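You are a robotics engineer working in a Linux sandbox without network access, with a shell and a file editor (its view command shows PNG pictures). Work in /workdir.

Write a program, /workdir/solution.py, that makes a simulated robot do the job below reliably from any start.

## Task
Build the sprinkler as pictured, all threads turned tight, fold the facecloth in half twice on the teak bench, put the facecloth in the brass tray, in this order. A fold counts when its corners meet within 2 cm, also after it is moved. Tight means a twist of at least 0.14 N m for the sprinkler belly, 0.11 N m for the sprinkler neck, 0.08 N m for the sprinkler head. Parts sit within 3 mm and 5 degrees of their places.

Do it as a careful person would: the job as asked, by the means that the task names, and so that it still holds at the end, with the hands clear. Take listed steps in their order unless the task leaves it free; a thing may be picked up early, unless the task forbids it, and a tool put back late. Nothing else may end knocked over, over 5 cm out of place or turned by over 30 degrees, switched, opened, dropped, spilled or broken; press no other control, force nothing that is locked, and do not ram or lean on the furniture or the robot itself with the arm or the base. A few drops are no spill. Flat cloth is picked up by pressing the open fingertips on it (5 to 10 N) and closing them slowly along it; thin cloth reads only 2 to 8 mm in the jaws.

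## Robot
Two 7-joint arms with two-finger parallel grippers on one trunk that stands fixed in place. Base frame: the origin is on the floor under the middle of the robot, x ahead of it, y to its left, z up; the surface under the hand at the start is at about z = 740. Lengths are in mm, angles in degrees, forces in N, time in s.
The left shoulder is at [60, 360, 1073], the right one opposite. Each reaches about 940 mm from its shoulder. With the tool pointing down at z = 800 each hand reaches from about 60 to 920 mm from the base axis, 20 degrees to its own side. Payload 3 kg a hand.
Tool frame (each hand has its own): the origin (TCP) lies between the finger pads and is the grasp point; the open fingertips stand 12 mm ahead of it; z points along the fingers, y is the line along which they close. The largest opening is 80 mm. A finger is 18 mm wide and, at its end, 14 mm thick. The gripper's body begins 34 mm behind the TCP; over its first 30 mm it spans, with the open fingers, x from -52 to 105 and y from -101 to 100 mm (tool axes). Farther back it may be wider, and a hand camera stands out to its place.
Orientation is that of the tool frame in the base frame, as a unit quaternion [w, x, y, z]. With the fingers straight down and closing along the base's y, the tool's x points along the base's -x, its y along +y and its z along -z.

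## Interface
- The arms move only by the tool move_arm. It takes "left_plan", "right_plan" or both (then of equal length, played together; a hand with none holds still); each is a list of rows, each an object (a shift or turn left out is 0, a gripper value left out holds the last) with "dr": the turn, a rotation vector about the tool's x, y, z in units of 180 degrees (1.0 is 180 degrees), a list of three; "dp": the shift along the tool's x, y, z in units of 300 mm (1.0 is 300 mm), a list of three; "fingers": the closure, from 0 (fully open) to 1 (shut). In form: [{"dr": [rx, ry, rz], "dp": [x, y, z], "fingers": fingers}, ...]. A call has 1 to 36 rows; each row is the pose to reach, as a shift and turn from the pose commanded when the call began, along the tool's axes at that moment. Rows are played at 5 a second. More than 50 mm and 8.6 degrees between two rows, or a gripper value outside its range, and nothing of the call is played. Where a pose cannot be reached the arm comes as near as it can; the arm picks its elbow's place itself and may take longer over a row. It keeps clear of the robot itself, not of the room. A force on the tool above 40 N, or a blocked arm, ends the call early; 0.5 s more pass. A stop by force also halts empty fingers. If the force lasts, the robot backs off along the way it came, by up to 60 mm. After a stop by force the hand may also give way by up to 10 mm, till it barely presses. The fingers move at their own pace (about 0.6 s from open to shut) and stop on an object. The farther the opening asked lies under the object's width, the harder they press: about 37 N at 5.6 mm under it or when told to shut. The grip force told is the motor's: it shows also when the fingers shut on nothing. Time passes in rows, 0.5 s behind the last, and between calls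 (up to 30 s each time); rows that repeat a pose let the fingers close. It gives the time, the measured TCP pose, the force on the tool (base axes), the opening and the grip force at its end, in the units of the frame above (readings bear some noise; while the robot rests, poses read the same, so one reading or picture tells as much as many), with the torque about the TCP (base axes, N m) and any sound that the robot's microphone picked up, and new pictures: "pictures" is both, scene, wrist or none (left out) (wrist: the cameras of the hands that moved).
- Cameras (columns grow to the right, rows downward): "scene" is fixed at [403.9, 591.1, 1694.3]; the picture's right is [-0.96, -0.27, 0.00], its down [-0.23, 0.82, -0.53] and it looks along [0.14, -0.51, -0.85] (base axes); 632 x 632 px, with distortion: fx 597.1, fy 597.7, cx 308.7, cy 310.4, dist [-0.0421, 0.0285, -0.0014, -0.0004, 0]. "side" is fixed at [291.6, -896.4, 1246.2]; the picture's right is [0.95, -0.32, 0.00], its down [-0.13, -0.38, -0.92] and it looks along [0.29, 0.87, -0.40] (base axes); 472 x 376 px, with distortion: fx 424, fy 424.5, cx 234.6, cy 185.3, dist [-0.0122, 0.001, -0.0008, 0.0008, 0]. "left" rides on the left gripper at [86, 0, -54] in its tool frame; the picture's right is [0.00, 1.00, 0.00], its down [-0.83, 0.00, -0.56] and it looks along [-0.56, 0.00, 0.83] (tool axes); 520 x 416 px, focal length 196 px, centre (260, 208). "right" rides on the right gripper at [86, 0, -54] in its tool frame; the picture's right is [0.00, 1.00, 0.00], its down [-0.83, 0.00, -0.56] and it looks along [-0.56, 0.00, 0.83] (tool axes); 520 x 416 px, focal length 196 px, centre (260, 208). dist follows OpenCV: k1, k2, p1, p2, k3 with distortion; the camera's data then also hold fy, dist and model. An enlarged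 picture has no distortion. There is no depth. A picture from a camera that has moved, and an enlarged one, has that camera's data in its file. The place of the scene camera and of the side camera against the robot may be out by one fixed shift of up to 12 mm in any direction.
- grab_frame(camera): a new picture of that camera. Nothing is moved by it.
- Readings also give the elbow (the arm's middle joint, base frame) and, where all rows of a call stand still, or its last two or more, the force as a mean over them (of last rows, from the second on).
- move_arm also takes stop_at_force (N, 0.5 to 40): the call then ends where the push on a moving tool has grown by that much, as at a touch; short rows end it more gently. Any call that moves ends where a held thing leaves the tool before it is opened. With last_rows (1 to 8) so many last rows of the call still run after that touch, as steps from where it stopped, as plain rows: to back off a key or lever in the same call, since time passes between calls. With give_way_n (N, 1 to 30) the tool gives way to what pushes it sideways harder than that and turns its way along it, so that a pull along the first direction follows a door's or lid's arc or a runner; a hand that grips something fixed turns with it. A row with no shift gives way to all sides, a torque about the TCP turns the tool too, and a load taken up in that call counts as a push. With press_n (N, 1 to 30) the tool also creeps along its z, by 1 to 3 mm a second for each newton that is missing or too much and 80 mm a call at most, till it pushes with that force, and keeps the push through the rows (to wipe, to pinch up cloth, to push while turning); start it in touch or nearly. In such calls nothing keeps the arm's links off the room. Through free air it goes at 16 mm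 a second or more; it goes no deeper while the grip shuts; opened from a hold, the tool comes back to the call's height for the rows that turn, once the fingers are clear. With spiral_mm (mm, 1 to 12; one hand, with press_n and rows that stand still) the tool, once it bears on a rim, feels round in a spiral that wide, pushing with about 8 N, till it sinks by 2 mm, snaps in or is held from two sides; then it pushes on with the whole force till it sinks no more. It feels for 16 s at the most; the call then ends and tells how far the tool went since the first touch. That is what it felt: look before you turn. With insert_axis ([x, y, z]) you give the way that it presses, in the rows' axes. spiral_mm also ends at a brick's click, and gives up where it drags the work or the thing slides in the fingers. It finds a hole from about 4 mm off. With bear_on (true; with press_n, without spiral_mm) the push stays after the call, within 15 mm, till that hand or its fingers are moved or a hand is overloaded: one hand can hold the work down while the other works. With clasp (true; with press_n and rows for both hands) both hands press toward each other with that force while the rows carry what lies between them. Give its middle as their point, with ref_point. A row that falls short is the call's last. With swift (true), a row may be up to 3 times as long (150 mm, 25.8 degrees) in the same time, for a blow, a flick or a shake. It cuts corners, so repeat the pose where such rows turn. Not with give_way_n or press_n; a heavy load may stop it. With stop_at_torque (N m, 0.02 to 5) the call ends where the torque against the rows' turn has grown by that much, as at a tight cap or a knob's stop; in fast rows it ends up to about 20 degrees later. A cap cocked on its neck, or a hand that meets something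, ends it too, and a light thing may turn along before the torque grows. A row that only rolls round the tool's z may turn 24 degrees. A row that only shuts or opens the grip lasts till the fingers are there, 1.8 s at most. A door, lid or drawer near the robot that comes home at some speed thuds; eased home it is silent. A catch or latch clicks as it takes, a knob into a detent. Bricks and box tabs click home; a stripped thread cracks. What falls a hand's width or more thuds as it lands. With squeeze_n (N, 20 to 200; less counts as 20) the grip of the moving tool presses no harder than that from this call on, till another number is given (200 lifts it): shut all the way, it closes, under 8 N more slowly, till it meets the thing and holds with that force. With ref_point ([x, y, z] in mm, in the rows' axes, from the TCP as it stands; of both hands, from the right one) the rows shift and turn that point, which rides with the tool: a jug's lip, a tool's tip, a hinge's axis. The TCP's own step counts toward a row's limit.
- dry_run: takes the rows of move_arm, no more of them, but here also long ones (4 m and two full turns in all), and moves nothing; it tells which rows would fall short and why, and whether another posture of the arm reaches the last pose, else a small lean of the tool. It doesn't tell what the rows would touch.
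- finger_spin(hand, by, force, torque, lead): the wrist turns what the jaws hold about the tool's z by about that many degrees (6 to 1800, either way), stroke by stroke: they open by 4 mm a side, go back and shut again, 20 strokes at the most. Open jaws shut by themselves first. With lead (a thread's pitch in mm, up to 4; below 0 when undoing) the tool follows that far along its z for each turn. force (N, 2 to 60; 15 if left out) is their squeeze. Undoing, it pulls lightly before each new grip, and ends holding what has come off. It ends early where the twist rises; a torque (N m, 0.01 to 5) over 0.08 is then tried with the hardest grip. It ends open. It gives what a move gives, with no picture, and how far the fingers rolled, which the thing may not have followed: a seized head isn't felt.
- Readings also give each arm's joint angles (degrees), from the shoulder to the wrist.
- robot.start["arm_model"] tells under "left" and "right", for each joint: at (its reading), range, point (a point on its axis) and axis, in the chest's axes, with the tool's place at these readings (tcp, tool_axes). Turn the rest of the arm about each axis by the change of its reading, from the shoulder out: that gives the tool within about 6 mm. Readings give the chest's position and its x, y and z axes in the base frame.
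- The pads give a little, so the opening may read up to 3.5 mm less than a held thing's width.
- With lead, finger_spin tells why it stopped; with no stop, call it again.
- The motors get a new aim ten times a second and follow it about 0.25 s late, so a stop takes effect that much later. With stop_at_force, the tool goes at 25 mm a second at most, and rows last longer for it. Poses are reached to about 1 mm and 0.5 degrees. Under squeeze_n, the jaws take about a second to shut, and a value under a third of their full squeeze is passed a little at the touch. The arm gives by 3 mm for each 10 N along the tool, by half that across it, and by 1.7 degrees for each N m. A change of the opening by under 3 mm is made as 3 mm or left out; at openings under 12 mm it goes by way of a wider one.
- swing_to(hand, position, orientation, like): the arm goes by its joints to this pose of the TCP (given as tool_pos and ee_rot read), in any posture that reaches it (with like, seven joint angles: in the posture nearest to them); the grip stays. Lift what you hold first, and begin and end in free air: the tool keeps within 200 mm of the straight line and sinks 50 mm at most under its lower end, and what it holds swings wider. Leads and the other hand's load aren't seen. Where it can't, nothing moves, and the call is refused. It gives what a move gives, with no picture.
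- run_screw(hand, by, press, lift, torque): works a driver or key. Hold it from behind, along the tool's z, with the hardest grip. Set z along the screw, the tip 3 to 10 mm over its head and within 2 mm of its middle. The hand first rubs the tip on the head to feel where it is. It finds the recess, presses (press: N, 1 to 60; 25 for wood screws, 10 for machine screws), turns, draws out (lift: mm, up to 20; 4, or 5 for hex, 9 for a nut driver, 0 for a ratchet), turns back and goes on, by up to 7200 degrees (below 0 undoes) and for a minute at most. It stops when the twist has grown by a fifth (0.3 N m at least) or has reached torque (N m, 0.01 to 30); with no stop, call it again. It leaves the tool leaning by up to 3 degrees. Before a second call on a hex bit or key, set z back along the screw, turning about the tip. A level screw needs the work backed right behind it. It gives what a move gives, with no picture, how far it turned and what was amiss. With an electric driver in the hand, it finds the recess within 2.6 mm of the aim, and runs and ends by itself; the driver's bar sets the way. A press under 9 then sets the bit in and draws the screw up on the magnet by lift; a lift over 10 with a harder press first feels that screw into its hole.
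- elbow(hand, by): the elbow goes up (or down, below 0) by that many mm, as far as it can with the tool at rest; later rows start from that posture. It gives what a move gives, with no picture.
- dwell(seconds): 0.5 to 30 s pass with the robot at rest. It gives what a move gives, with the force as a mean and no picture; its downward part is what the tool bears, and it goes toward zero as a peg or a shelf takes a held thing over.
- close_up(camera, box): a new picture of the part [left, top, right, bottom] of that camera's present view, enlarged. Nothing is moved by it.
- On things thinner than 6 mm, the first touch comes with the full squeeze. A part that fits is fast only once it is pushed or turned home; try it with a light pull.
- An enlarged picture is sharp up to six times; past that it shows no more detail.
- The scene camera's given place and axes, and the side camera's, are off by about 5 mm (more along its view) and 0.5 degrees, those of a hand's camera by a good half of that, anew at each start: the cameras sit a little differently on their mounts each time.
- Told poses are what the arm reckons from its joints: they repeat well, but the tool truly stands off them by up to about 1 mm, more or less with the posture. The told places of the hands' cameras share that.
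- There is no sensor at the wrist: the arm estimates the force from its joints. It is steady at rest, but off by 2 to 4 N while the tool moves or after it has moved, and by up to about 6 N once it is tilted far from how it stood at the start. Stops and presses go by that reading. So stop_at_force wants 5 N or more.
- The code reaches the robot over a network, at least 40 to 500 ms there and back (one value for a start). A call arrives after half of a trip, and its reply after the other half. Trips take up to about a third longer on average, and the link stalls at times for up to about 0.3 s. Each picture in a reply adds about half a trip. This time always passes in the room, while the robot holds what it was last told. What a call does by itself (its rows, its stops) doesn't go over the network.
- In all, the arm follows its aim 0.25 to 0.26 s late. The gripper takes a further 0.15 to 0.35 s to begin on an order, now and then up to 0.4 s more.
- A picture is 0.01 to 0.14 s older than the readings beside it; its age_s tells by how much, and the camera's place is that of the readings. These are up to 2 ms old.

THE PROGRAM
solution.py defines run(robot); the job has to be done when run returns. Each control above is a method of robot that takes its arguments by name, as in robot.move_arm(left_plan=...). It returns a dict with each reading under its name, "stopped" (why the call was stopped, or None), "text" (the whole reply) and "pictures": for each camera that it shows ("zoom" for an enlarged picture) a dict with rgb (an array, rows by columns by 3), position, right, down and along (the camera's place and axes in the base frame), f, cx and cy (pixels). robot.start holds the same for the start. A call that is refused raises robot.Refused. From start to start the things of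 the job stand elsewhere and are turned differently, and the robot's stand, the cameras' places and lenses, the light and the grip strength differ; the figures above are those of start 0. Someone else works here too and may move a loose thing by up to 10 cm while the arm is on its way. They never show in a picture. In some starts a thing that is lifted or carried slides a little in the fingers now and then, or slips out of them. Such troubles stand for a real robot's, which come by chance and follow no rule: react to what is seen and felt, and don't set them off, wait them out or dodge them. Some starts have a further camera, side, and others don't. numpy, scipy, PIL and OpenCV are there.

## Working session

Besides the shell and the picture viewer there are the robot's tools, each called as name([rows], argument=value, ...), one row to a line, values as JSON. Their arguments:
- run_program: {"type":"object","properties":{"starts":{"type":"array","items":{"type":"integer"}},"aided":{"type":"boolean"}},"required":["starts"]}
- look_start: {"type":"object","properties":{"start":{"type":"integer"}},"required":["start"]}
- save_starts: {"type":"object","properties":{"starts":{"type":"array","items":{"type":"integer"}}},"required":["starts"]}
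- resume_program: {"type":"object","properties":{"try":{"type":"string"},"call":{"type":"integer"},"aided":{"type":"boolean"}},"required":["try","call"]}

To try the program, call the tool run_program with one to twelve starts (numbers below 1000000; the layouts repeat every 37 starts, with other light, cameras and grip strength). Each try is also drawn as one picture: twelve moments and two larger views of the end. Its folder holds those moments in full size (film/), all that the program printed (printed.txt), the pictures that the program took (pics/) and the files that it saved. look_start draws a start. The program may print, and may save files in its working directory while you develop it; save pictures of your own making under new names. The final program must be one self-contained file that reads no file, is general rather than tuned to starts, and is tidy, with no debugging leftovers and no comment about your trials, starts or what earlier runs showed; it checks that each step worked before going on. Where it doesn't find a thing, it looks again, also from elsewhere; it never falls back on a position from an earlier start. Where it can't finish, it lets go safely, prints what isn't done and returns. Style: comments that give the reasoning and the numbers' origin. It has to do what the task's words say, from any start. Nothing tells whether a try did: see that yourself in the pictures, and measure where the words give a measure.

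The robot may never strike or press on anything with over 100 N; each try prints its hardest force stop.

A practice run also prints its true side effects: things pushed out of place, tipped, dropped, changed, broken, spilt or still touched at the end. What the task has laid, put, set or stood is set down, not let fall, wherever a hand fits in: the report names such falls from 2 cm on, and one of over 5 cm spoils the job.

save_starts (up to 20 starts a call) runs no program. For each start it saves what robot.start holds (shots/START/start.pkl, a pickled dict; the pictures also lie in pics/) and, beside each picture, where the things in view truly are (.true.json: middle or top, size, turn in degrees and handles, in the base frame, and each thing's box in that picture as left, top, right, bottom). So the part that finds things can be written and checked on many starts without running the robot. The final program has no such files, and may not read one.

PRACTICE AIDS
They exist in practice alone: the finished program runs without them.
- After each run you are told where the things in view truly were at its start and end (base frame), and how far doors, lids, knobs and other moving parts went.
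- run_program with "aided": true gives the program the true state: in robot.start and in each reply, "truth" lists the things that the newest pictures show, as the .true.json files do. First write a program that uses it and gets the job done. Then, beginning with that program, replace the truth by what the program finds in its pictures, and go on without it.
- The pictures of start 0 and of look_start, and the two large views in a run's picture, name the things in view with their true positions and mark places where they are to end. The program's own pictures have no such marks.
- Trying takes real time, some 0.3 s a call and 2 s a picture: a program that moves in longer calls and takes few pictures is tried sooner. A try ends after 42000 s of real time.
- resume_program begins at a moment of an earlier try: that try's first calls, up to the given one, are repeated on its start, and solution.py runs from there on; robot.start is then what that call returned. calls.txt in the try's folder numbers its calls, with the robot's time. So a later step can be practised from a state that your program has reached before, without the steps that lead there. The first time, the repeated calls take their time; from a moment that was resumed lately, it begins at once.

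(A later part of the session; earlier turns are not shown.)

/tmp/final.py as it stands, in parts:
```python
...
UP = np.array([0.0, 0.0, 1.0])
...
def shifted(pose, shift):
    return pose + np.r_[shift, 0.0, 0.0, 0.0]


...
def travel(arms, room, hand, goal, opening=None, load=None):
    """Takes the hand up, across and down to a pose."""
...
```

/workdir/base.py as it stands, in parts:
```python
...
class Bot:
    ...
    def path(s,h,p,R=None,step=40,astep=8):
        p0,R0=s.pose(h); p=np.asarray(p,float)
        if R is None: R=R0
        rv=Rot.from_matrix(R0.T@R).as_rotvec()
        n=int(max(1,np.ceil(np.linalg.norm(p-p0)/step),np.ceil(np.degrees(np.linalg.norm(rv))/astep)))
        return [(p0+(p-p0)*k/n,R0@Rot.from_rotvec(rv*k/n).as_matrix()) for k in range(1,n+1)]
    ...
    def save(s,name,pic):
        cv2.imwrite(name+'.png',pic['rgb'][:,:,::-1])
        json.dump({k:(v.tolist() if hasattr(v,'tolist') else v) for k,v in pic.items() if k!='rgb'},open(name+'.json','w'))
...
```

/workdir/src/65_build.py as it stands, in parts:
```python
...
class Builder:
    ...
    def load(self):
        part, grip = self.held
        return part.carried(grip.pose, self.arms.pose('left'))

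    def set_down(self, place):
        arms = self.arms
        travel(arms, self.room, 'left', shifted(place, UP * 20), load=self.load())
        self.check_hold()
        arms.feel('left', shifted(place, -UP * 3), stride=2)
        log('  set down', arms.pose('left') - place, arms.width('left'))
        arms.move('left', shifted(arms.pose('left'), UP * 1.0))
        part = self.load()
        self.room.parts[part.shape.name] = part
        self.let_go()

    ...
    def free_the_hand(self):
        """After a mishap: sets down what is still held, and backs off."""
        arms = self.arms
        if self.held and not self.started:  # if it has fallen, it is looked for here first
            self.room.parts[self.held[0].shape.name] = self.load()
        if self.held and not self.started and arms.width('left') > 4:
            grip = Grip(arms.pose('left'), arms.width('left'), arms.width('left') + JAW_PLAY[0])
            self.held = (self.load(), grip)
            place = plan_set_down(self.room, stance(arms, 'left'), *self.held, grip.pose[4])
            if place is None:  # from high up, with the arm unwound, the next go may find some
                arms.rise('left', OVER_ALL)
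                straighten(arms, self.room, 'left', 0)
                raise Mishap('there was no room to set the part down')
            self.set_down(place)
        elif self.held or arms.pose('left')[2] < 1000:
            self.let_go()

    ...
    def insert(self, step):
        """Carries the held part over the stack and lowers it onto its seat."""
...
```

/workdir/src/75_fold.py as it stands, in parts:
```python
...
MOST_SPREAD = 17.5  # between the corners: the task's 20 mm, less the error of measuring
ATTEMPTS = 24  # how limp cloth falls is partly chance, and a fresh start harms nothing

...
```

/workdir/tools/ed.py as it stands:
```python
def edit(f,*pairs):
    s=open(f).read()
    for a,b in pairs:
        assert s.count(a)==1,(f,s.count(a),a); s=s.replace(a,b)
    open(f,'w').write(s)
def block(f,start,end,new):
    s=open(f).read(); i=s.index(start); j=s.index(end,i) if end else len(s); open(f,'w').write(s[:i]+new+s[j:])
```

run_program(starts=[265,271,272,273,274,275,277,283,284,287,288,292])

```text
start 265: the program ran to its end; ended at 1786 s after 824 calls; force stops 0; side effects: none; picture: runs/077_start265/film.png
truly, at the start (base frame, mm): sprinkler foot middle [455.0, 189.0, 769.0], turned -79.0 degrees; sieve thimble middle [414.0, 325.0, 762.0], turned -113.0 degrees; petal collar middle [330.0, 249.0, 751.0], turned -127.0 degrees; sprinkler belly middle [611.0, 78.0, 767.0], turned 135.0 degrees; sprinkler neck middle [508.0, 297.0, 761.0], turned -180.0 degrees; sprinkler head middle [368.0, 174.0, 763.0], turned 104.0 degrees; facecloth middle [554.0, -397.0, 761.0], its own corners [[540.0, -287.0, 768.0], [630.0, -316.0, 743.0], [616.0, -357.0, 747.0], [434.0, -399.0, 751.0]], 27% lying open; teak bench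 top [683.0, 128.0, 740.0], turned -90.0 degrees; towel tray top [488.0, -48.0, 744.0], turned -93.0 degrees; sprinkler leaflet middle [826.0, 209.0, 873.0], turned -88.0 degrees; sprinkler board middle [488.0, 257.0, 745.0], turned -90.0 degrees; brass tray middle [488.0, -48.0, 749.0], turned -93.0 degrees
truly, at the end (base frame, mm): sprinkler foot middle [462.0, 188.0, 769.0], turned 160.0 degrees; sieve thimble middle [462.0, 187.0, 850.0], turned -128.0 degrees; petal collar middle [463.0, 187.0, 910.0], turned -118.0 degrees; sprinkler belly middle [462.0, 188.0, 816.0], turned 14.0 degrees; sprinkler neck middle [462.0, 188.0, 896.0], turned -101.0 degrees; sprinkler head middle [462.0, 188.0, 955.0], turned 83.0 degrees; facecloth middle [480.0, -50.0, 757.0], its own corners [[394.0, 20.0, 763.0], [392.0, 24.0, 756.0], [386.0, 18.0, 752.0], [395.0, 27.0, 747.0]], 26% lying open; teak bench top [683.0, 128.0, 740.0], turned -90.0 degrees; towel tray top [488.0, -49.0, 744.0], turned -93.0 degrees; brass tray middle [488.0, -49.0, 749.0], turned -93.0 degrees; sprinkler board middle [488.0, 256.0, 745.0], turned -90.0 degrees; sprinkler leaflet middle [826.0, 209.0, 873.0], turned -88.0 degrees
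Facecloth: its corners lay 19 mm apart.
Facecloth: swing_to was refused (it found no way there; nothing moved).
Facecloth: its halves fell the wrong way round.
Done.

start 271: the program ran to its end; ended at 4456 s after 1975 calls; force stops 0; side effects: none; picture: runs/077_start271/film.png
truly, at the start (base frame, mm): sprinkler foot middle [460.0, 154.0, 769.0], turned 162.0 degrees; sieve thimble middle [349.0, 272.0, 762.0], turned -113.0 degrees; petal collar middle [545.0, 327.0, 750.0], turned 149.0 degrees; sprinkler belly middle [597.0, 175.0, 776.0], turned 95.0 degrees; sprinkler neck middle [449.0, 240.0, 761.0], turned -167.0 degrees; sprinkler head middle [343.0, 118.0, 763.0], turned 119.0 degrees; facecloth middle [591.0, -431.0, 761.0], its own corners [[513.0, -338.0, 764.0], [612.0, -318.0, 743.0], [612.0, -373.0, 750.0], [495.0, -483.0, 743.0]], 28% lying open; teak bench top [683.0, 78.0, 740.0], turned -90.0 degrees; towel tray top [496.0, -64.0, 744.0], turned -81.0 degrees; sprinkler board middle [488.0, 207.0, 745.0], turned -90.0 degrees; brass tray middle [496.0, -64.0, 749.0], turned -81.0 degrees; sprinkler leaflet middle [827.0, 47.0, 873.0], turned -98.0 degrees
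truly, at the end (base frame, mm): sprinkler foot middle [472.0, 149.0, 769.0], turned 67.0 degrees; sieve thimble middle [472.0, 149.0, 850.0], turned 29.0 degrees; petal collar middle [473.0, 149.0, 910.0], turned -145.0 degrees; sprinkler belly middle [472.0, 149.0, 816.0], turned -176.0 degrees; sprinkler neck middle [472.0, 149.0, 896.0], turned -78.0 degrees; sprinkler head middle [472.0, 149.0, 955.0], turned -18.0 degrees; facecloth middle [491.0, -64.0, 755.0], its own corners [[383.0, -24.0, 747.0], [377.0, -29.0, 751.0], [381.0, -26.0, 757.0], [388.0, -27.0, 767.0]], 26% lying open; teak bench top [683.0, 78.0, 740.0], turned -90.0 degrees; towel tray top [496.0, -63.0, 744.0], turned -81.0 degrees; brass tray middle [496.0, -63.0, 749.0], turned -81.0 degrees; sprinkler board middle [489.0, 207.0, 745.0], turned -90.0 degrees; sprinkler leaflet middle [827.0, 47.0, 873.0], turned -98.0 degrees
Sprinkler: the head is not properly in the hand.
Facecloth: it did not hang by a corner.
Facecloth: it hung in a tangle.
Facecloth: no third corner was seen.
Facecloth: no third corner was seen.
Facecloth: it did not hang by a corner.
Facecloth: its corners were not seen.
Facecloth: its halves fell the wrong way round.
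Facecloth: its halves fell the wrong way round.
Facecloth: a part of it had turned over.
Facecloth: its halves fell the wrong way round.
Facecloth: a part of it had turned over.
Facecloth: its corners lay 62 mm apart.
Facecloth: its halves fell the wrong way round.
Facecloth: a part of it had turned over.
Facecloth: it did not hang by a corner.
Facecloth: its halves fell the wrong way round.
Facecloth: it did not hang by a corner.
Facecloth: its halves fell the wrong way round.
Done.

start 272: the program ran to its end; ended at 1239 s after 695 calls; force stops 0; side effects: none; picture: runs/077_start272/film.png
truly, at the start (base frame, mm): sprinkler foot middle [532.0, 267.0, 769.0], turned 115.0 degrees; sieve thimble middle [520.0, 434.0, 749.0], turned 151.0 degrees; petal collar middle [415.0, 264.0, 755.0], turned 97.0 degrees; sprinkler belly middle [582.0, 364.0, 786.0], turned -92.0 degrees; sprinkler neck middle [448.0, 344.0, 761.0], turned 107.0 degrees; sprinkler head middle [335.0, 294.0, 763.0], turned -123.0 degrees; facecloth middle [643.0, -323.0, 760.0], its own corners [[617.0, -225.0, 770.0], [701.0, -219.0, 743.0], [685.0, -282.0, 751.0], [527.0, -353.0, 748.0]], 29% lying open; teak bench top [683.0, 178.0, 740.0], turned -90.0 degrees; towel tray top [504.0, -3.0, 744.0], turned -99.0 degrees; sprinkler board middle [480.0, 312.0, 745.0], turned -92.0 degrees; sprinkler leaflet middle [816.0, 164.0, 873.0], turned -94.0 degrees; brass tray middle [504.0, -3.0, 749.0], turned -99.0 degrees
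truly, at the end (base frame, mm): sprinkler foot middle [542.0, 266.0, 769.0], turned -79.0 degrees; sieve thimble middle [542.0, 266.0, 850.0], turned -139.0 degrees; petal collar middle [542.0, 266.0, 910.0], turned 168.0 degrees; sprinkler belly middle [542.0, 266.0, 816.0], turned 71.0 degrees; sprinkler neck middle [542.0, 266.0, 896.0], turned 85.0 degrees; sprinkler head middle [542.0, 266.0, 955.0], turned -71.0 degrees; facecloth middle [501.0, -3.0, 756.0], its own corners [[417.0, 70.0, 766.0], [413.0, 73.0, 759.0], [412.0, 74.0, 751.0], [422.0, 76.0, 747.0]], 26% lying open; teak bench top [683.0, 178.0, 740.0], turned -90.0 degrees; towel tray top [504.0, -3.0, 744.0], turned -99.0 degrees; brass tray middle [504.0, -3.0, 749.0], turned -99.0 degrees; sprinkler board middle [481.0, 312.0, 745.0], turned -92.0 degrees; sprinkler leaflet middle [816.0, 164.0, 873.0], turned -94.0 degrees
Done.

start 273: the program ran to its end; ended at 1253 s after 637 calls; force stops 0; side effects: none; picture: runs/077_start273/film.png
truly, at the start (base frame, mm): sprinkler foot middle [462.0, 251.0, 769.0], turned -90.0 degrees; sieve thimble middle [580.0, 442.0, 749.0], turned 4.0 degrees; petal collar middle [513.0, 415.0, 755.0], turned -90.0 degrees; sprinkler belly middle [563.0, 300.0, 776.0], turned -6.0 degrees; sprinkler neck middle [473.0, 328.0, 761.0], turned 127.0 degrees; sprinkler head middle [369.0, 316.0, 763.0], turned -176.0 degrees; facecloth middle [594.0, -295.0, 760.0], its own corners [[556.0, -202.0, 774.0], [646.0, -187.0, 743.0], [640.0, -252.0, 777.0], [477.0, -335.0, 747.0]], 30% lying open; teak bench top [633.0, 178.0, 740.0], turned -90.0 degrees; towel tray top [456.0, 7.0, 744.0], turned -91.0 degrees; sprinkler board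 middle [441.0, 313.0, 745.0], turned -90.0 degrees; brass tray middle [456.0, 7.0, 749.0], turned -91.0 degrees; sprinkler leaflet middle [762.0, 120.0, 873.0], turned -90.0 degrees
truly, at the end (base frame, mm): sprinkler foot middle [461.0, 248.0, 769.0], turned -86.0 degrees; sieve thimble middle [461.0, 248.0, 850.0], turned 140.0 degrees; petal collar middle [461.0, 249.0, 910.0], turned -165.0 degrees; sprinkler belly middle [461.0, 248.0, 816.0], turned -67.0 degrees; sprinkler neck middle [461.0, 248.0, 896.0], turned -150.0 degrees; sprinkler head middle [461.0, 248.0, 955.0], turned 124.0 degrees; facecloth middle [456.0, 5.0, 758.0], its own corners [[359.0, 62.0, 765.0], [351.0, 61.0, 753.0], [363.0, 66.0, 751.0], [361.0, 61.0, 747.0]], 26% lying open; teak bench top [633.0, 178.0, 740.0], turned -90.0 degrees; towel tray top [456.0, 7.0, 744.0], turned -91.0 degrees; brass tray middle [456.0, 7.0, 749.0], turned -91.0 degrees; sprinkler board middle [441.0, 313.0, 745.0], turned -90.0 degrees; sprinkler leaflet middle [762.0, 120.0, 873.0], turned -90.0 degrees
Done.

start 274: the program ran to its end; ended at 2339 s after 1137 calls; force stops 0; side effects: none; picture: runs/077_start274/film.png
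truly, at the start (base frame, mm): sprinkler foot middle [458.0, 245.0, 769.0], turned -90.0 degrees; sieve thimble middle [331.0, 338.0, 762.0], turned -111.0 degrees; petal collar middle [296.0, 260.0, 755.0], turned -155.0 degrees; sprinkler belly middle [523.0, 353.0, 776.0], turned -72.0 degrees; sprinkler neck middle [424.0, 341.0, 761.0], turned -30.0 degrees; sprinkler head middle [367.0, 438.0, 752.0], turned 132.0 degrees; facecloth middle [593.0, -316.0, 760.0], its own corners [[546.0, -213.0, 763.0], [635.0, -211.0, 743.0], [632.0, -260.0, 753.0], [490.0, -341.0, 743.0]], 28% lying open; teak bench top [633.0, 178.0, 740.0], turned -90.0 degrees; towel tray top [424.0, 50.0, 744.0], turned -93.0 degrees; sprinkler leaflet middle [736.0, 173.0, 873.0], turned -92.0 degrees; sprinkler board middle [438.0, 307.0, 745.0], turned -90.0 degrees; brass tray middle [424.0, 50.0, 749.0], turned -93.0 degrees
truly, at the end (base frame, mm): sprinkler foot middle [461.0, 243.0, 769.0], turned -90.0 degrees; sieve thimble middle [461.0, 243.0, 850.0], turned -55.0 degrees; petal collar middle [461.0, 243.0, 910.0], turned 103.0 degrees; sprinkler belly middle [461.0, 243.0, 816.0], turned 20.0 degrees; sprinkler neck middle [461.0, 243.0, 896.0], turned 37.0 degrees; sprinkler head middle [461.0, 243.0, 955.0], turned -77.0 degrees; facecloth middle [427.0, 44.0, 756.0], its own corners [[333.0, 111.0, 755.0], [335.0, 109.0, 763.0], [338.0, 110.0, 747.0], [344.0, 115.0, 750.0]], 26% lying open; teak bench top [633.0, 178.0, 740.0], turned -90.0 degrees; towel tray top [424.0, 50.0, 744.0], turned -93.0 degrees; brass tray middle [424.0, 50.0, 749.0], turned -93.0 degrees; sprinkler leaflet middle [736.0, 173.0, 873.0], turned -92.0 degrees; sprinkler board middle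 [438.0, 307.0, 745.0], turned -90.0 degrees
Sprinkler: the belly is not properly in the hand.
Sprinkler: stopped in row 5 (left hand): the held thing left the tool; the commanded pose is now the measured one.
Facecloth: its corners lay 19 mm apart.
Facecloth: the scoop missed a layer.
Facecloth: it did not hang by a corner.
Facecloth: it did not hang by a corner.
Facecloth: it did not hang by a corner.
Done.

start 275: the program ran to its end; ended at 2428 s after 1169 calls; force stops 0; side effects: none; picture: runs/077_start275/film.png
truly, at the start (base frame, mm): sprinkler foot middle [445.0, 194.0, 769.0], turned -90.0 degrees; sieve thimble middle [354.0, 310.0, 762.0], turned -123.0 degrees; petal collar middle [349.0, 164.0, 755.0], turned -148.0 degrees; sprinkler belly middle [471.0, 320.0, 776.0], turned 66.0 degrees; sprinkler neck middle [515.0, 213.0, 765.0], turned -154.0 degrees; sprinkler head middle [278.0, 408.0, 753.0], turned 52.0 degrees; facecloth middle [566.0, -425.0, 760.0], its own corners [[510.0, -325.0, 763.0], [603.0, -316.0, 743.0], [597.0, -358.0, 751.0], [468.0, -459.0, 743.0]], 28% lying open; teak bench top [633.0, 128.0, 740.0], turned -90.0 degrees; towel tray top [457.0, -3.0, 744.0], turned -95.0 degrees; sprinkler leaflet middle [772.0, 159.0, 873.0], turned -100.0 degrees; sprinkler board middle [424.0, 256.0, 745.0], turned -90.0 degrees; brass tray middle [457.0, -3.0, 749.0], turned -95.0 degrees
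truly, at the end (base frame, mm): sprinkler foot middle [445.0, 194.0, 769.0], turned -155.0 degrees; sieve thimble middle [444.0, 195.0, 850.0], turned -112.0 degrees; petal collar middle [444.0, 194.0, 910.0], turned 134.0 degrees; sprinkler belly middle [445.0, 194.0, 816.0], turned -91.0 degrees; sprinkler neck middle [445.0, 194.0, 896.0], turned -57.0 degrees; sprinkler head middle [445.0, 194.0, 955.0], turned 83.0 degrees; facecloth middle [455.0, -2.0, 756.0], its own corners [[364.0, 61.0, 766.0], [358.0, 64.0, 758.0], [366.0, 71.0, 752.0], [368.0, 69.0, 747.0]], 26% lying open; teak bench top [633.0, 128.0, 740.0], turned -90.0 degrees; towel tray top [457.0, -3.0, 744.0], turned -95.0 degrees; brass tray middle [457.0, -3.0, 749.0], turned -95.0 degrees; sprinkler leaflet middle [772.0, 159.0, 873.0], turned -100.0 degrees; sprinkler board middle [424.0, 256.0, 745.0], turned -90.0 degrees
Sprinkler: stopped in row 7 (left hand): the held thing left the tool; the commanded pose is now the measured one.
Sprinkler: something was in the way.
Sprinkler: the head has moved.
Facecloth: a part of it had turned over.
Facecloth: it did not hang by a corner.
Facecloth: it did not hang by a corner.
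Facecloth: its corners lay 18 mm apart.
Facecloth: stopped in row 3 (right hand): the held thing left the tool; the commanded pose is now the measured one.
Facecloth: its halves fell the wrong way round.
Done.

start 277: the program ran to its end; ended at 1790 s after 834 calls; force stops 0; side effects: none; picture: runs/077_start277/film.png
truly, at the start (base frame, mm): sprinkler foot middle [482.0, 190.0, 769.0], turned 123.0 degrees; sieve thimble middle [424.0, 267.0, 762.0], turned 114.0 degrees; petal collar middle [335.0, 375.0, 750.0], turned -35.0 degrees; sprinkler belly middle [524.0, 314.0, 776.0], turned 144.0 degrees; sprinkler neck middle [598.0, 228.0, 761.0], turned -4.0 degrees; sprinkler head middle [387.0, 161.0, 763.0], turned -87.0 degrees; facecloth middle [585.0, -332.0, 761.0], its own corners [[581.0, -220.0, 763.0], [666.0, -256.0, 743.0], [646.0, -297.0, 749.0], [469.0, -328.0, 746.0]], 27% lying open; teak bench top [683.0, 128.0, 740.0], turned -90.0 degrees; towel tray top [477.0, -13.0, 744.0], turned -87.0 degrees; sprinkler board middle [488.0, 257.0, 745.0], turned -90.0 degrees; brass tray middle [477.0, -13.0, 749.0], turned -87.0 degrees; sprinkler leaflet middle [790.0, 68.0, 873.0], turned -89.0 degrees
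truly, at the end (base frame, mm): sprinkler foot middle [487.0, 189.0, 769.0], turned 77.0 degrees; sieve thimble middle [487.0, 189.0, 850.0], turned -94.0 degrees; petal collar middle [486.0, 190.0, 910.0], turned 64.0 degrees; sprinkler belly middle [487.0, 189.0, 816.0], turned 97.0 degrees; sprinkler neck middle [487.0, 189.0, 896.0], turned 160.0 degrees; sprinkler head middle [487.0, 189.0, 955.0], turned -28.0 degrees; facecloth middle [473.0, -16.0, 756.0], its own corners [[374.0, 40.0, 766.0], [370.0, 41.0, 758.0], [373.0, 40.0, 752.0], [377.0, 42.0, 747.0]], 26% lying open; teak bench top [683.0, 128.0, 740.0], turned -90.0 degrees; towel tray top [477.0, -13.0, 744.0], turned -87.0 degrees; brass tray middle [477.0, -13.0, 749.0], turned -87.0 degrees; sprinkler board middle [488.0, 257.0, 745.0], turned -90.0 degrees; sprinkler leaflet middle [790.0, 68.0, 873.0], turned -89.0 degrees
Sprinkler: stopped in row 4 (left hand): the held thing left the tool; the commanded pose is now the measured one.
Sprinkler: stopped in row 7 (left hand): the held thing left the tool; the commanded pose is now the measured one.
Sprinkler: stopped in row 4 (left hand): the held thing left the tool; the commanded pose is now the measured one.
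Done.

start 283: the program ran to its end; ended at 580 s after 274 calls; force stops 0; side effects: none; picture: runs/077_start283/film.png
truly, at the start (base frame, mm): sprinkler foot middle [603.0, 161.0, 769.0], turned -86.0 degrees; sieve thimble middle [473.0, 314.0, 762.0], turned 81.0 degrees; petal collar middle [520.0, 193.0, 755.0], turned -91.0 degrees; sprinkler belly middle [699.0, 233.0, 776.0], turned 47.0 degrees; sprinkler neck middle [575.0, 250.0, 761.0], turned 111.0 degrees; sprinkler head middle [452.0, 208.0, 763.0], turned 163.0 degrees; facecloth middle [718.0, -418.0, 760.0], its own corners [[652.0, -339.0, 772.0], [733.0, -302.0, 743.0], [764.0, -352.0, 743.0], [622.0, -501.0, 749.0]], 29% lying open; teak bench top [783.0, 78.0, 740.0], turned -90.0 degrees; towel tray top [585.0, -97.0, 744.0], turned -110.0 degrees; sprinkler board middle [579.0, 222.0, 745.0], turned -86.0 degrees; brass tray middle [585.0, -97.0, 749.0], turned -110.0 degrees
truly, at the end (base frame, mm): sprinkler foot middle [605.0, 160.0, 769.0], turned 144.0 degrees; sieve thimble middle [605.0, 160.0, 850.0], turned 66.0 degrees; petal collar middle [579.0, 471.0, 745.0], turned -37.0 degrees; sprinkler belly middle [605.0, 160.0, 816.0], turned 154.0 degrees; sprinkler neck middle [723.0, 528.0, 751.0], turned 7.0 degrees; sprinkler head middle [452.0, 208.0, 763.0], turned 163.0 degrees; facecloth middle [718.0, -418.0, 760.0], its own corners [[652.0, -339.0, 772.0], [733.0, -302.0, 743.0], [764.0, -352.0, 743.0], [622.0, -501.0, 749.0]], 29% lying open; teak bench top [783.0, 78.0, 740.0], turned -90.0 degrees; towel tray top [585.0, -97.0, 744.0], turned -110.0 degrees
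Sprinkler: the neck has slipped askew in the hand.
Sprinkler: something was in the way.
Sprinkler: something was in the way.
Sprinkler: something was in the way.
Sprinkler: something was in the way.
Sprinkler: something was in the way.
Sprinkler: something was in the way.
Sprinkler: something was in the way.
Letting go: something was in the way.
Letting go: something was in the way.
Letting go: something was in the way.
Not done: the sprinkler (it lacks: neck, collar, head), folding the facecloth, putting it in the tray.

start 284: the program ran to its end; ended at 1030 s after 573 calls; force stops 0; side effects: none; picture: runs/077_start284/film.png
truly, at the start (base frame, mm): sprinkler foot middle [484.0, 198.0, 769.0], turned -126.0 degrees; sieve thimble middle [329.0, 326.0, 762.0], turned -64.0 degrees; petal collar middle [319.0, 159.0, 755.0], turned 60.0 degrees; sprinkler belly middle [508.0, 325.0, 786.0], turned -86.0 degrees; sprinkler neck middle [432.0, 328.0, 761.0], turned -98.0 degrees; sprinkler head middle [343.0, 236.0, 763.0], turned -142.0 degrees; facecloth middle [603.0, -352.0, 760.0], its own corners [[580.0, -253.0, 772.0], [670.0, -261.0, 743.0], [661.0, -296.0, 749.0], [484.0, -370.0, 751.0]], 28% lying open; teak bench top [633.0, 128.0, 740.0], turned -90.0 degrees; towel tray top [448.0, -40.0, 744.0], turned -74.0 degrees; sprinkler leaflet middle [780.0, 196.0, 873.0], turned -76.0 degrees; sprinkler board middle [412.0, 263.0, 745.0], turned -86.0 degrees; brass tray middle [448.0, -40.0, 749.0], turned -74.0 degrees
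truly, at the end (base frame, mm): sprinkler foot middle [484.0, 193.0, 769.0], turned 96.0 degrees; sieve thimble middle [483.0, 194.0, 850.0], turned -163.0 degrees; petal collar middle [484.0, 193.0, 910.0], turned 176.0 degrees; sprinkler belly middle [484.0, 193.0, 816.0], turned 127.0 degrees; sprinkler neck middle [484.0, 193.0, 896.0], turned -83.0 degrees; sprinkler head middle [484.0, 193.0, 955.0], turned -12.0 degrees; facecloth middle [444.0, -43.0, 756.0], its own corners [[335.0, -7.0, 757.0], [339.0, -12.0, 764.0], [340.0, -5.0, 747.0], [332.0, -8.0, 751.0]], 26% lying open; teak bench top [633.0, 128.0, 740.0], turned -90.0 degrees; towel tray top [448.0, -40.0, 744.0], turned -74.0 degrees; brass tray middle [448.0, -40.0, 749.0], turned -74.0 degrees; sprinkler leaflet middle [780.0, 196.0, 873.0], turned -76.0 degrees; sprinkler board middle [413.0, 263.0, 745.0], turned -86.0 degrees
Done.

start 287: the program ran to its end; ended at 1894 s after 835 calls; force stops 0; side effects: none; picture: runs/077_start287/film.png
truly, at the start (base frame, mm): sprinkler foot middle [608.0, 149.0, 769.0], turned -88.0 degrees; sieve thimble middle [441.0, 326.0, 752.0], turned 93.0 degrees; petal collar middle [500.0, 202.0, 755.0], turned 129.0 degrees; sprinkler belly middle [706.0, 241.0, 776.0], turned -84.0 degrees; sprinkler neck middle [602.0, 255.0, 761.0], turned 78.0 degrees; sprinkler head middle [527.0, 62.0, 753.0], turned 100.0 degrees; facecloth middle [663.0, -466.0, 762.0], its own corners [[642.0, -362.0, 770.0], [731.0, -376.0, 743.0], [720.0, -416.0, 749.0], [546.0, -491.0, 748.0]], 26% lying open; teak bench top [783.0, 78.0, 740.0], turned -90.0 degrees; towel tray top [603.0, -103.0, 744.0], turned -104.0 degrees; sprinkler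 board middle [586.0, 210.0, 745.0], turned -88.0 degrees; brass tray middle [603.0, -103.0, 749.0], turned -104.0 degrees; sprinkler leaflet middle [904.0, 132.0, 873.0], turned -94.0 degrees
truly, at the end (base frame, mm): sprinkler foot middle [608.0, 148.0, 769.0], turned 149.0 degrees; sieve thimble middle [608.0, 149.0, 850.0], turned 79.0 degrees; petal collar middle [609.0, 148.0, 910.0], turned 120.0 degrees; sprinkler belly middle [608.0, 148.0, 816.0], turned 123.0 degrees; sprinkler neck middle [608.0, 148.0, 896.0], turned -104.0 degrees; sprinkler head middle [608.0, 148.0, 955.0], turned -65.0 degrees; facecloth middle [596.0, -102.0, 755.0], its own corners [[508.0, -24.0, 759.0], [516.0, -28.0, 766.0], [515.0, -22.0, 747.0], [510.0, -20.0, 752.0]], 26% lying open; teak bench top [783.0, 78.0, 740.0], turned -90.0 degrees; towel tray top [603.0, -103.0, 744.0], turned -104.0 degrees; brass tray middle [603.0, -103.0, 749.0], turned -104.0 degrees; sprinkler board middle [586.0, 210.0, 745.0], turned -88.0 degrees
Facecloth: its corners lay 23 mm apart.
Facecloth: its halves fell the wrong way round.
Done.

start 288: the program ran to its end; ended at 1297 s after 724 calls; force stops 0; side effects: none; picture: runs/077_start288/film.png
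truly, at the start (base frame, mm): sprinkler foot middle [615.0, 246.0, 769.0], turned 38.0 degrees; sieve thimble middle [452.0, 275.0, 762.0], turned -115.0 degrees; petal collar middle [384.0, 389.0, 752.0], turned 23.0 degrees; sprinkler belly middle [638.0, 362.0, 786.0], turned -90.0 degrees; sprinkler neck middle [510.0, 333.0, 761.0], turned 14.0 degrees; sprinkler head middle [412.0, 252.0, 763.0], turned 6.0 degrees; facecloth middle [630.0, -308.0, 760.0], its own corners [[604.0, -206.0, 763.0], [688.0, -211.0, 743.0], [676.0, -259.0, 755.0], [517.0, -330.0, 748.0]], 27% lying open; teak bench top [733.0, 178.0, 740.0], turned -90.0 degrees; towel tray top [564.0, 40.0, 744.0], turned -80.0 degrees; sprinkler board middle [538.0, 307.0, 745.0], turned -90.0 degrees; brass tray middle [564.0, 40.0, 749.0], turned -80.0 degrees; sprinkler leaflet middle [868.0, 156.0, 873.0], turned -87.0 degrees
truly, at the end (base frame, mm): sprinkler foot middle [620.0, 244.0, 769.0], turned -31.0 degrees; sieve thimble middle [621.0, 244.0, 850.0], turned -88.0 degrees; petal collar middle [620.0, 244.0, 910.0], turned 21.0 degrees; sprinkler belly middle [620.0, 244.0, 816.0], turned -165.0 degrees; sprinkler neck middle [620.0, 244.0, 896.0], turned -22.0 degrees; sprinkler head middle [620.0, 244.0, 955.0], turned -156.0 degrees; facecloth middle [560.0, 39.0, 756.0], its own corners [[451.0, 79.0, 758.0], [455.0, 74.0, 767.0], [456.0, 80.0, 747.0], [448.0, 77.0, 751.0]], 26% lying open; teak bench top [733.0, 178.0, 740.0], turned -90.0 degrees; towel tray top [564.0, 40.0, 744.0], turned -80.0 degrees; brass tray middle [564.0, 40.0, 749.0], turned -80.0 degrees; sprinkler board middle [538.0, 307.0, 745.0], turned -90.0 degrees; sprinkler leaflet middle [868.0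, 156.0, 873.0], turned -87.0 degrees
Sprinkler: stopped in row 5 (left hand): the held thing left the tool; the commanded pose is now the measured one.
Sprinkler: stopped in row 5 (left hand): the held thing left the tool; the commanded pose is now the measured one.
Done.

start 292: the program ran to its end; ended at 1245 s after 687 calls; force stops 0; side effects: none; picture: runs/077_start292/film.png
truly, at the start (base frame, mm): sprinkler foot middle [576.0, 265.0, 769.0], turned -83.0 degrees; sieve thimble middle [452.0, 320.0, 762.0], turned -57.0 degrees; petal collar middle [473.0, 401.0, 755.0], turned 18.0 degrees; sprinkler belly middle [642.0, 347.0, 776.0], turned -148.0 degrees; sprinkler neck middle [528.0, 336.0, 761.0], turned -158.0 degrees; sprinkler head middle [383.0, 328.0, 753.0], turned -9.0 degrees; facecloth middle [646.0, -309.0, 760.0], its own corners [[599.0, -214.0, 764.0], [684.0, -203.0, 743.0], [682.0, -251.0, 760.0], [540.0, -345.0, 750.0]], 28% lying open; teak bench top [733.0, 178.0, 740.0], turned -90.0 degrees; towel tray top [539.0, 34.0, 744.0], turned -87.0 degrees; sprinkler board middle [548.0, 324.0, 745.0], turned -83.0 degrees; sprinkler leaflet middle [894.0, 208.0, 873.0], turned -77.0 degrees; brass tray middle [539.0, 34.0, 749.0], turned -87.0 degrees
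truly, at the end (base frame, mm): sprinkler foot middle [584.0, 267.0, 769.0], turned -82.0 degrees; sieve thimble middle [584.0, 266.0, 850.0], turned 56.0 degrees; petal collar middle [584.0, 267.0, 910.0], turned 99.0 degrees; sprinkler belly middle [584.0, 266.0, 816.0], turned -2.0 degrees; sprinkler neck middle [584.0, 266.0, 896.0], turned 54.0 degrees; sprinkler head middle [584.0, 266.0, 955.0], turned 171.0 degrees; facecloth middle [539.0, 32.0, 758.0], its own corners [[437.0, 84.0, 763.0], [432.0, 83.0, 756.0], [433.0, 76.0, 750.0], [441.0, 76.0, 747.0]], 26% lying open; teak bench top [733.0, 178.0, 740.0], turned -90.0 degrees; towel tray top [539.0, 34.0, 744.0], turned -87.0 degrees; brass tray middle [539.0, 34.0, 749.0], turned -87.0 degrees; sprinkler board middle [548.0, 324.0, 745.0], turned -83.0 degrees; sprinkler leaflet middle [894.0, 208.0, 873.0], turned -77.0 degrees
Sprinkler: stopped in row 7 (left hand): the held thing left the tool; the commanded pose is now the measured one.
Done.
```

```bash
cd /workdir; ls runs/077_start283/pics | grep png | tail -8; tail -70 runs/077_start283/calls.txt | tr '\n' ';' | cut -c1-1500; python3 - <<'E'
from PIL import Image, ImageDraw
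import glob,os
z=sorted(glob.glob('runs/077_start283/pics/*.png'),key=lambda f:int(os.path.basename(f).split('_')[0]))[-6:]
W=Image.new('RGB',(1560,832))
for i,f in enumerate(z):
    im=Image.open(f).convert('RGB'); im.thumbnail((520,416)); ImageDraw.Draw(im).text((4,4),f[5:],fill='yellow'); W.paste(im,(520*(i%3),416*(i//3)))
W.save('v/a.png')
E
```

```text
257_zoom.png
272_zoom.png
274_zoom.png
276_zoom.png
279_zoom.png
286_zoom.png
288_zoom.png
289_zoom.png
205 429.6 s move_arm;206 430.1 s close_up;207 434.6 s move_arm;208 435.0 s close_up;209 439.5 s move_arm;210 441.5 s elbow;211 442.0 s close_up;212 444.4 s move_arm;213 444.8 s close_up;214 449.2 s move_arm;215 449.8 s close_up;216 454.1 s move_arm;217 454.7 s close_up;218 457.2 s dry_run;219 462.2 s move_arm;220 465.1 s move_arm;221 465.6 s close_up;222 468.1 s move_arm;223 472.5 s move_arm;224 474.4 s move_arm;225 476.9 s move_arm;226 480.9 s move_arm;227 484.4 s move_arm;228 487.9 s move_arm;229 489.1 s move_arm;230 490.3 s move_arm;231 492.4 s move_arm;232 494.4 s move_arm;233 497.4 s move_arm;234 499.3 s elbow;235 499.9 s close_up;236 504.3 s move_arm;237 504.7 s close_up;238 509.1 s move_arm;239 509.6 s close_up;240 510.9 s dry_run;241 512.5 s move_arm;242 513.0 s close_up;243 515.8 s move_arm;244 520.5 s move_arm;245 522.5 s move_arm;246 525.0 s move_arm;247 531.5 s move_arm;248 532.0 s close_up;249 537.8 s move_arm;250 538.3 s close_up;251 539.1 s close_up;252 544.5 s move_arm;253 547.5 s move_arm;254 549.0 s move_arm;255 550.5 s move_arm;256 551.9 s move_arm;257 553.3 s move_arm;258 554.7 s move_arm;259 556.2 s move_arm;260 557.7 s move_arm;261 559.2 s move_arm;262 560.6 s move_arm;263 562.1 s move_arm;264 563.5 s move_arm;265 565.0 s move_arm;266 566.4 s move_arm;267 567.9 s move_arm;268 569.2 s move_arm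;269 570.6 s move_arm;270 572.0 s move_arm;271 573.5 s move_arm;272 575.0 s move_arm;273 577.3 s move_arm;274 579.5 s move_arm;
```

View /workdir/v/a.png

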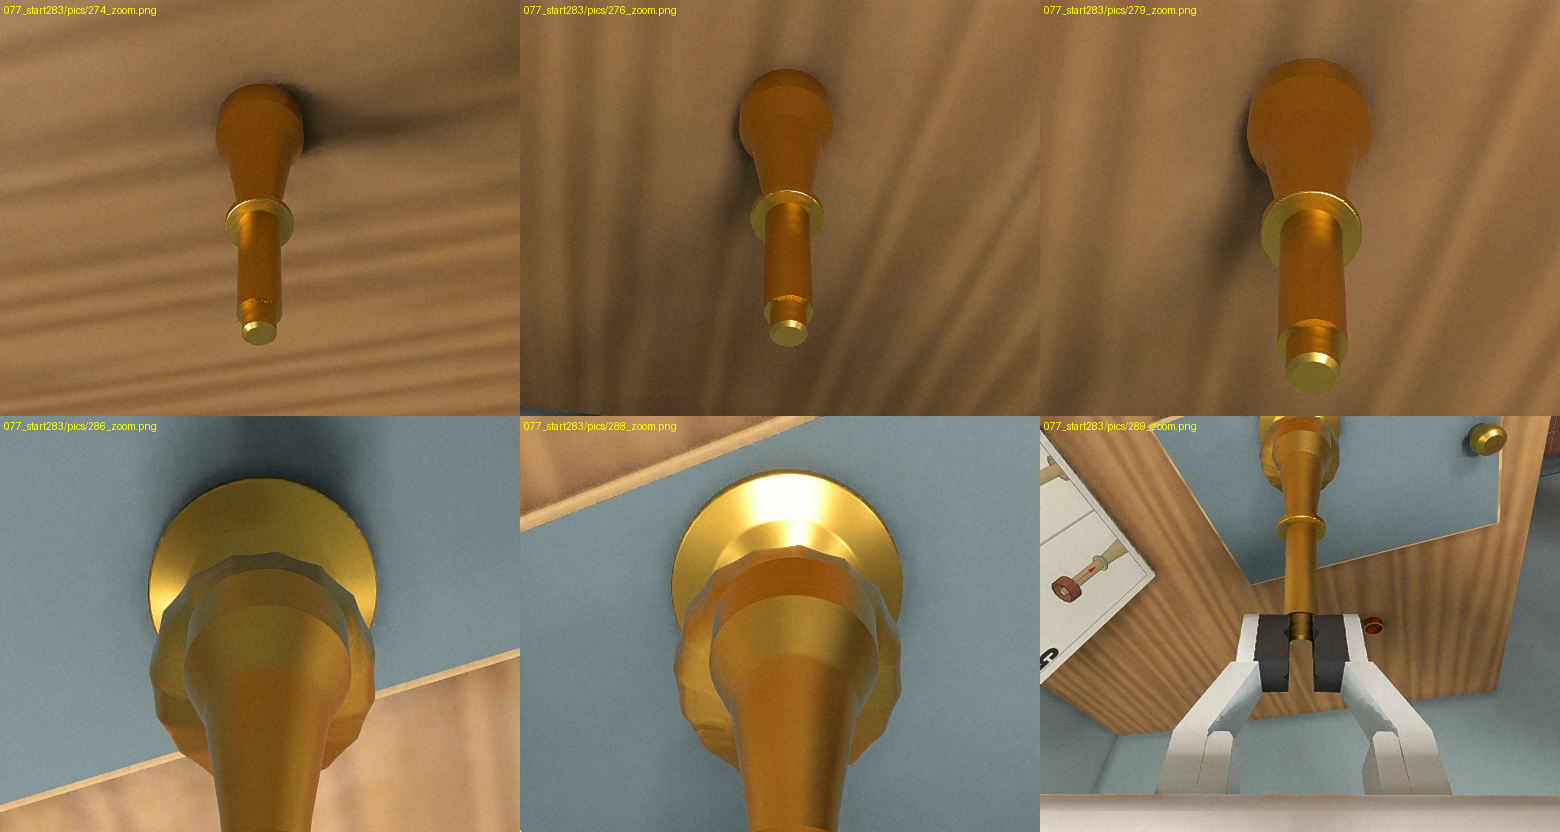

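View /workdir/runs/077_start283/film.png

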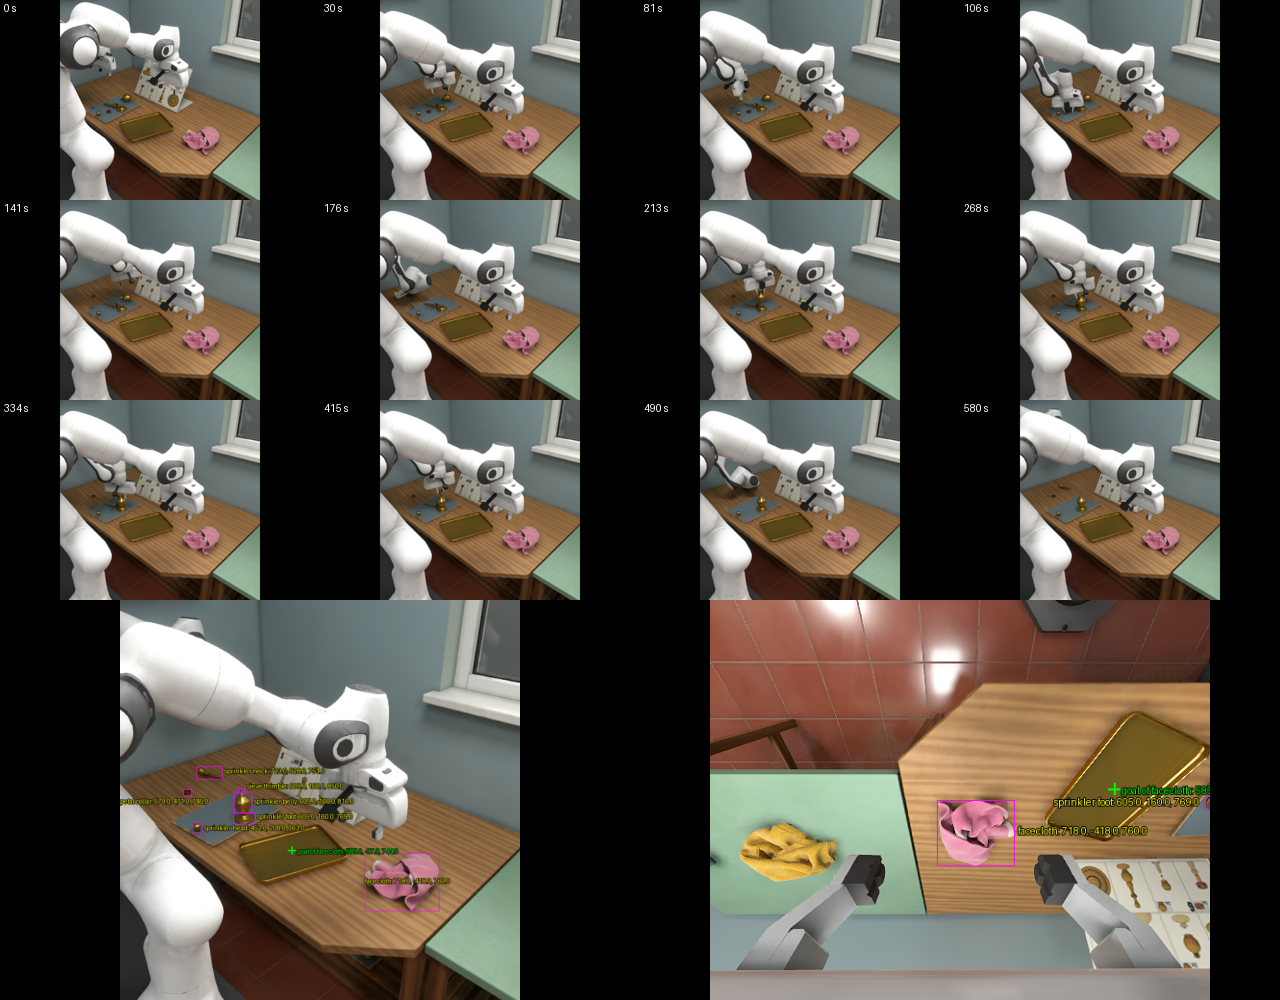

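```bash
cd /workdir && ls -l --time-style=+%H:%M final_077.py runs/077_*/film.png | awk '{print $6,$7}' | tr '\n' ' '; grep -n "def set_down" -A14 src/65_build.py; grep -n "self.set_down" src/65_build.py; python3 - <<'E'
import sys; sys.path.insert(0,'tools')
from ed import edit
edit('src/65_build.py',
("    def set_down(self, place):\n        arms = self.arms\n        travel(arms, self.room, 'left', shifted(place, UP * 20), load=self.load())\n",
 "    def set_down(self, place, slid=0):\n        \"\"\"Lowers the part till it bears; it may hang lower than it was taken by as much as `slid`.\"\"\"\n        arms = self.arms\n        travel(arms, self.room, 'left', shifted(place, UP * (20 + slid)), load=self.load())\n"),
("            self.set_down(place)\n","            self.set_down(place, slid=42)  # the neck can slide that far before it leaves the pads\n"))
edit('src/75_fold.py',("ATTEMPTS = 24","ATTEMPTS = 40"))
E
python3 tools/final.py && cp solution.py final_078.py && diff final_077.py final_078.py
```

```text
12:21 final_077.py 00:00 runs/077_start265/film.png 00:00 runs/077_start271/film.png 00:00 runs/077_start272/film.png 00:00 runs/077_start273/film.png 00:00 runs/077_start274/film.png 00:00 runs/077_start275/film.png 00:00 runs/077_start277/film.png 00:00 runs/077_start283/film.png 00:00 runs/077_start284/film.png 00:00 runs/077_start287/film.png 00:00 runs/077_start288/film.png 00:00 runs/077_start292/film.png 133:    def set_down(self, place):
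134-        arms = self.arms
135-        travel(arms, self.room, 'left', shifted(place, UP * 20), load=self.load())
136-        self.check_hold()
137-        arms.feel('left', shifted(place, -UP * 3), stride=2)
138-        log('  set down', arms.pose('left') - place, arms.width('left'))
139-        arms.move('left', shifted(arms.pose('left'), UP * 1.0))
140-        part = self.load()
141-        self.room.parts[part.shape.name] = part
142-        self.let_go()
143-
144-    def let_go(self):
145-        """Takes the push off, opens the jaws just enough, and draws them back off the part."""
146-        arms = self.arms
147-        arms.ease('left')
95:            self.set_down(plan[1])
167:            self.set_down(place)
undefined set() unused {'_', '__init__'}
2402 lines; longest 120
1555c1555,1556
<     def set_down(self, place):
---
>     def set_down(self, place, slid=0):
>         """Lowers the part till it bears; it may hang lower than it was taken by as much as `slid`."""
1557c1558
<         travel(arms, self.room, 'left', shifted(place, UP * 20), load=self.load())
---
>         travel(arms, self.room, 'left', shifted(place, UP * (20 + slid)), load=self.load())
1588c1589
<             self.set_down(place)
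---
>             self.set_down(place, slid=42)  # the neck can slide that far before it leaves the pads
1850c1851
< ATTEMPTS = 24  # how limp cloth falls is partly chance, and a fresh start harms nothing
---
> ATTEMPTS = 40  # how limp cloth falls is partly chance, and a fresh start harms nothing
```

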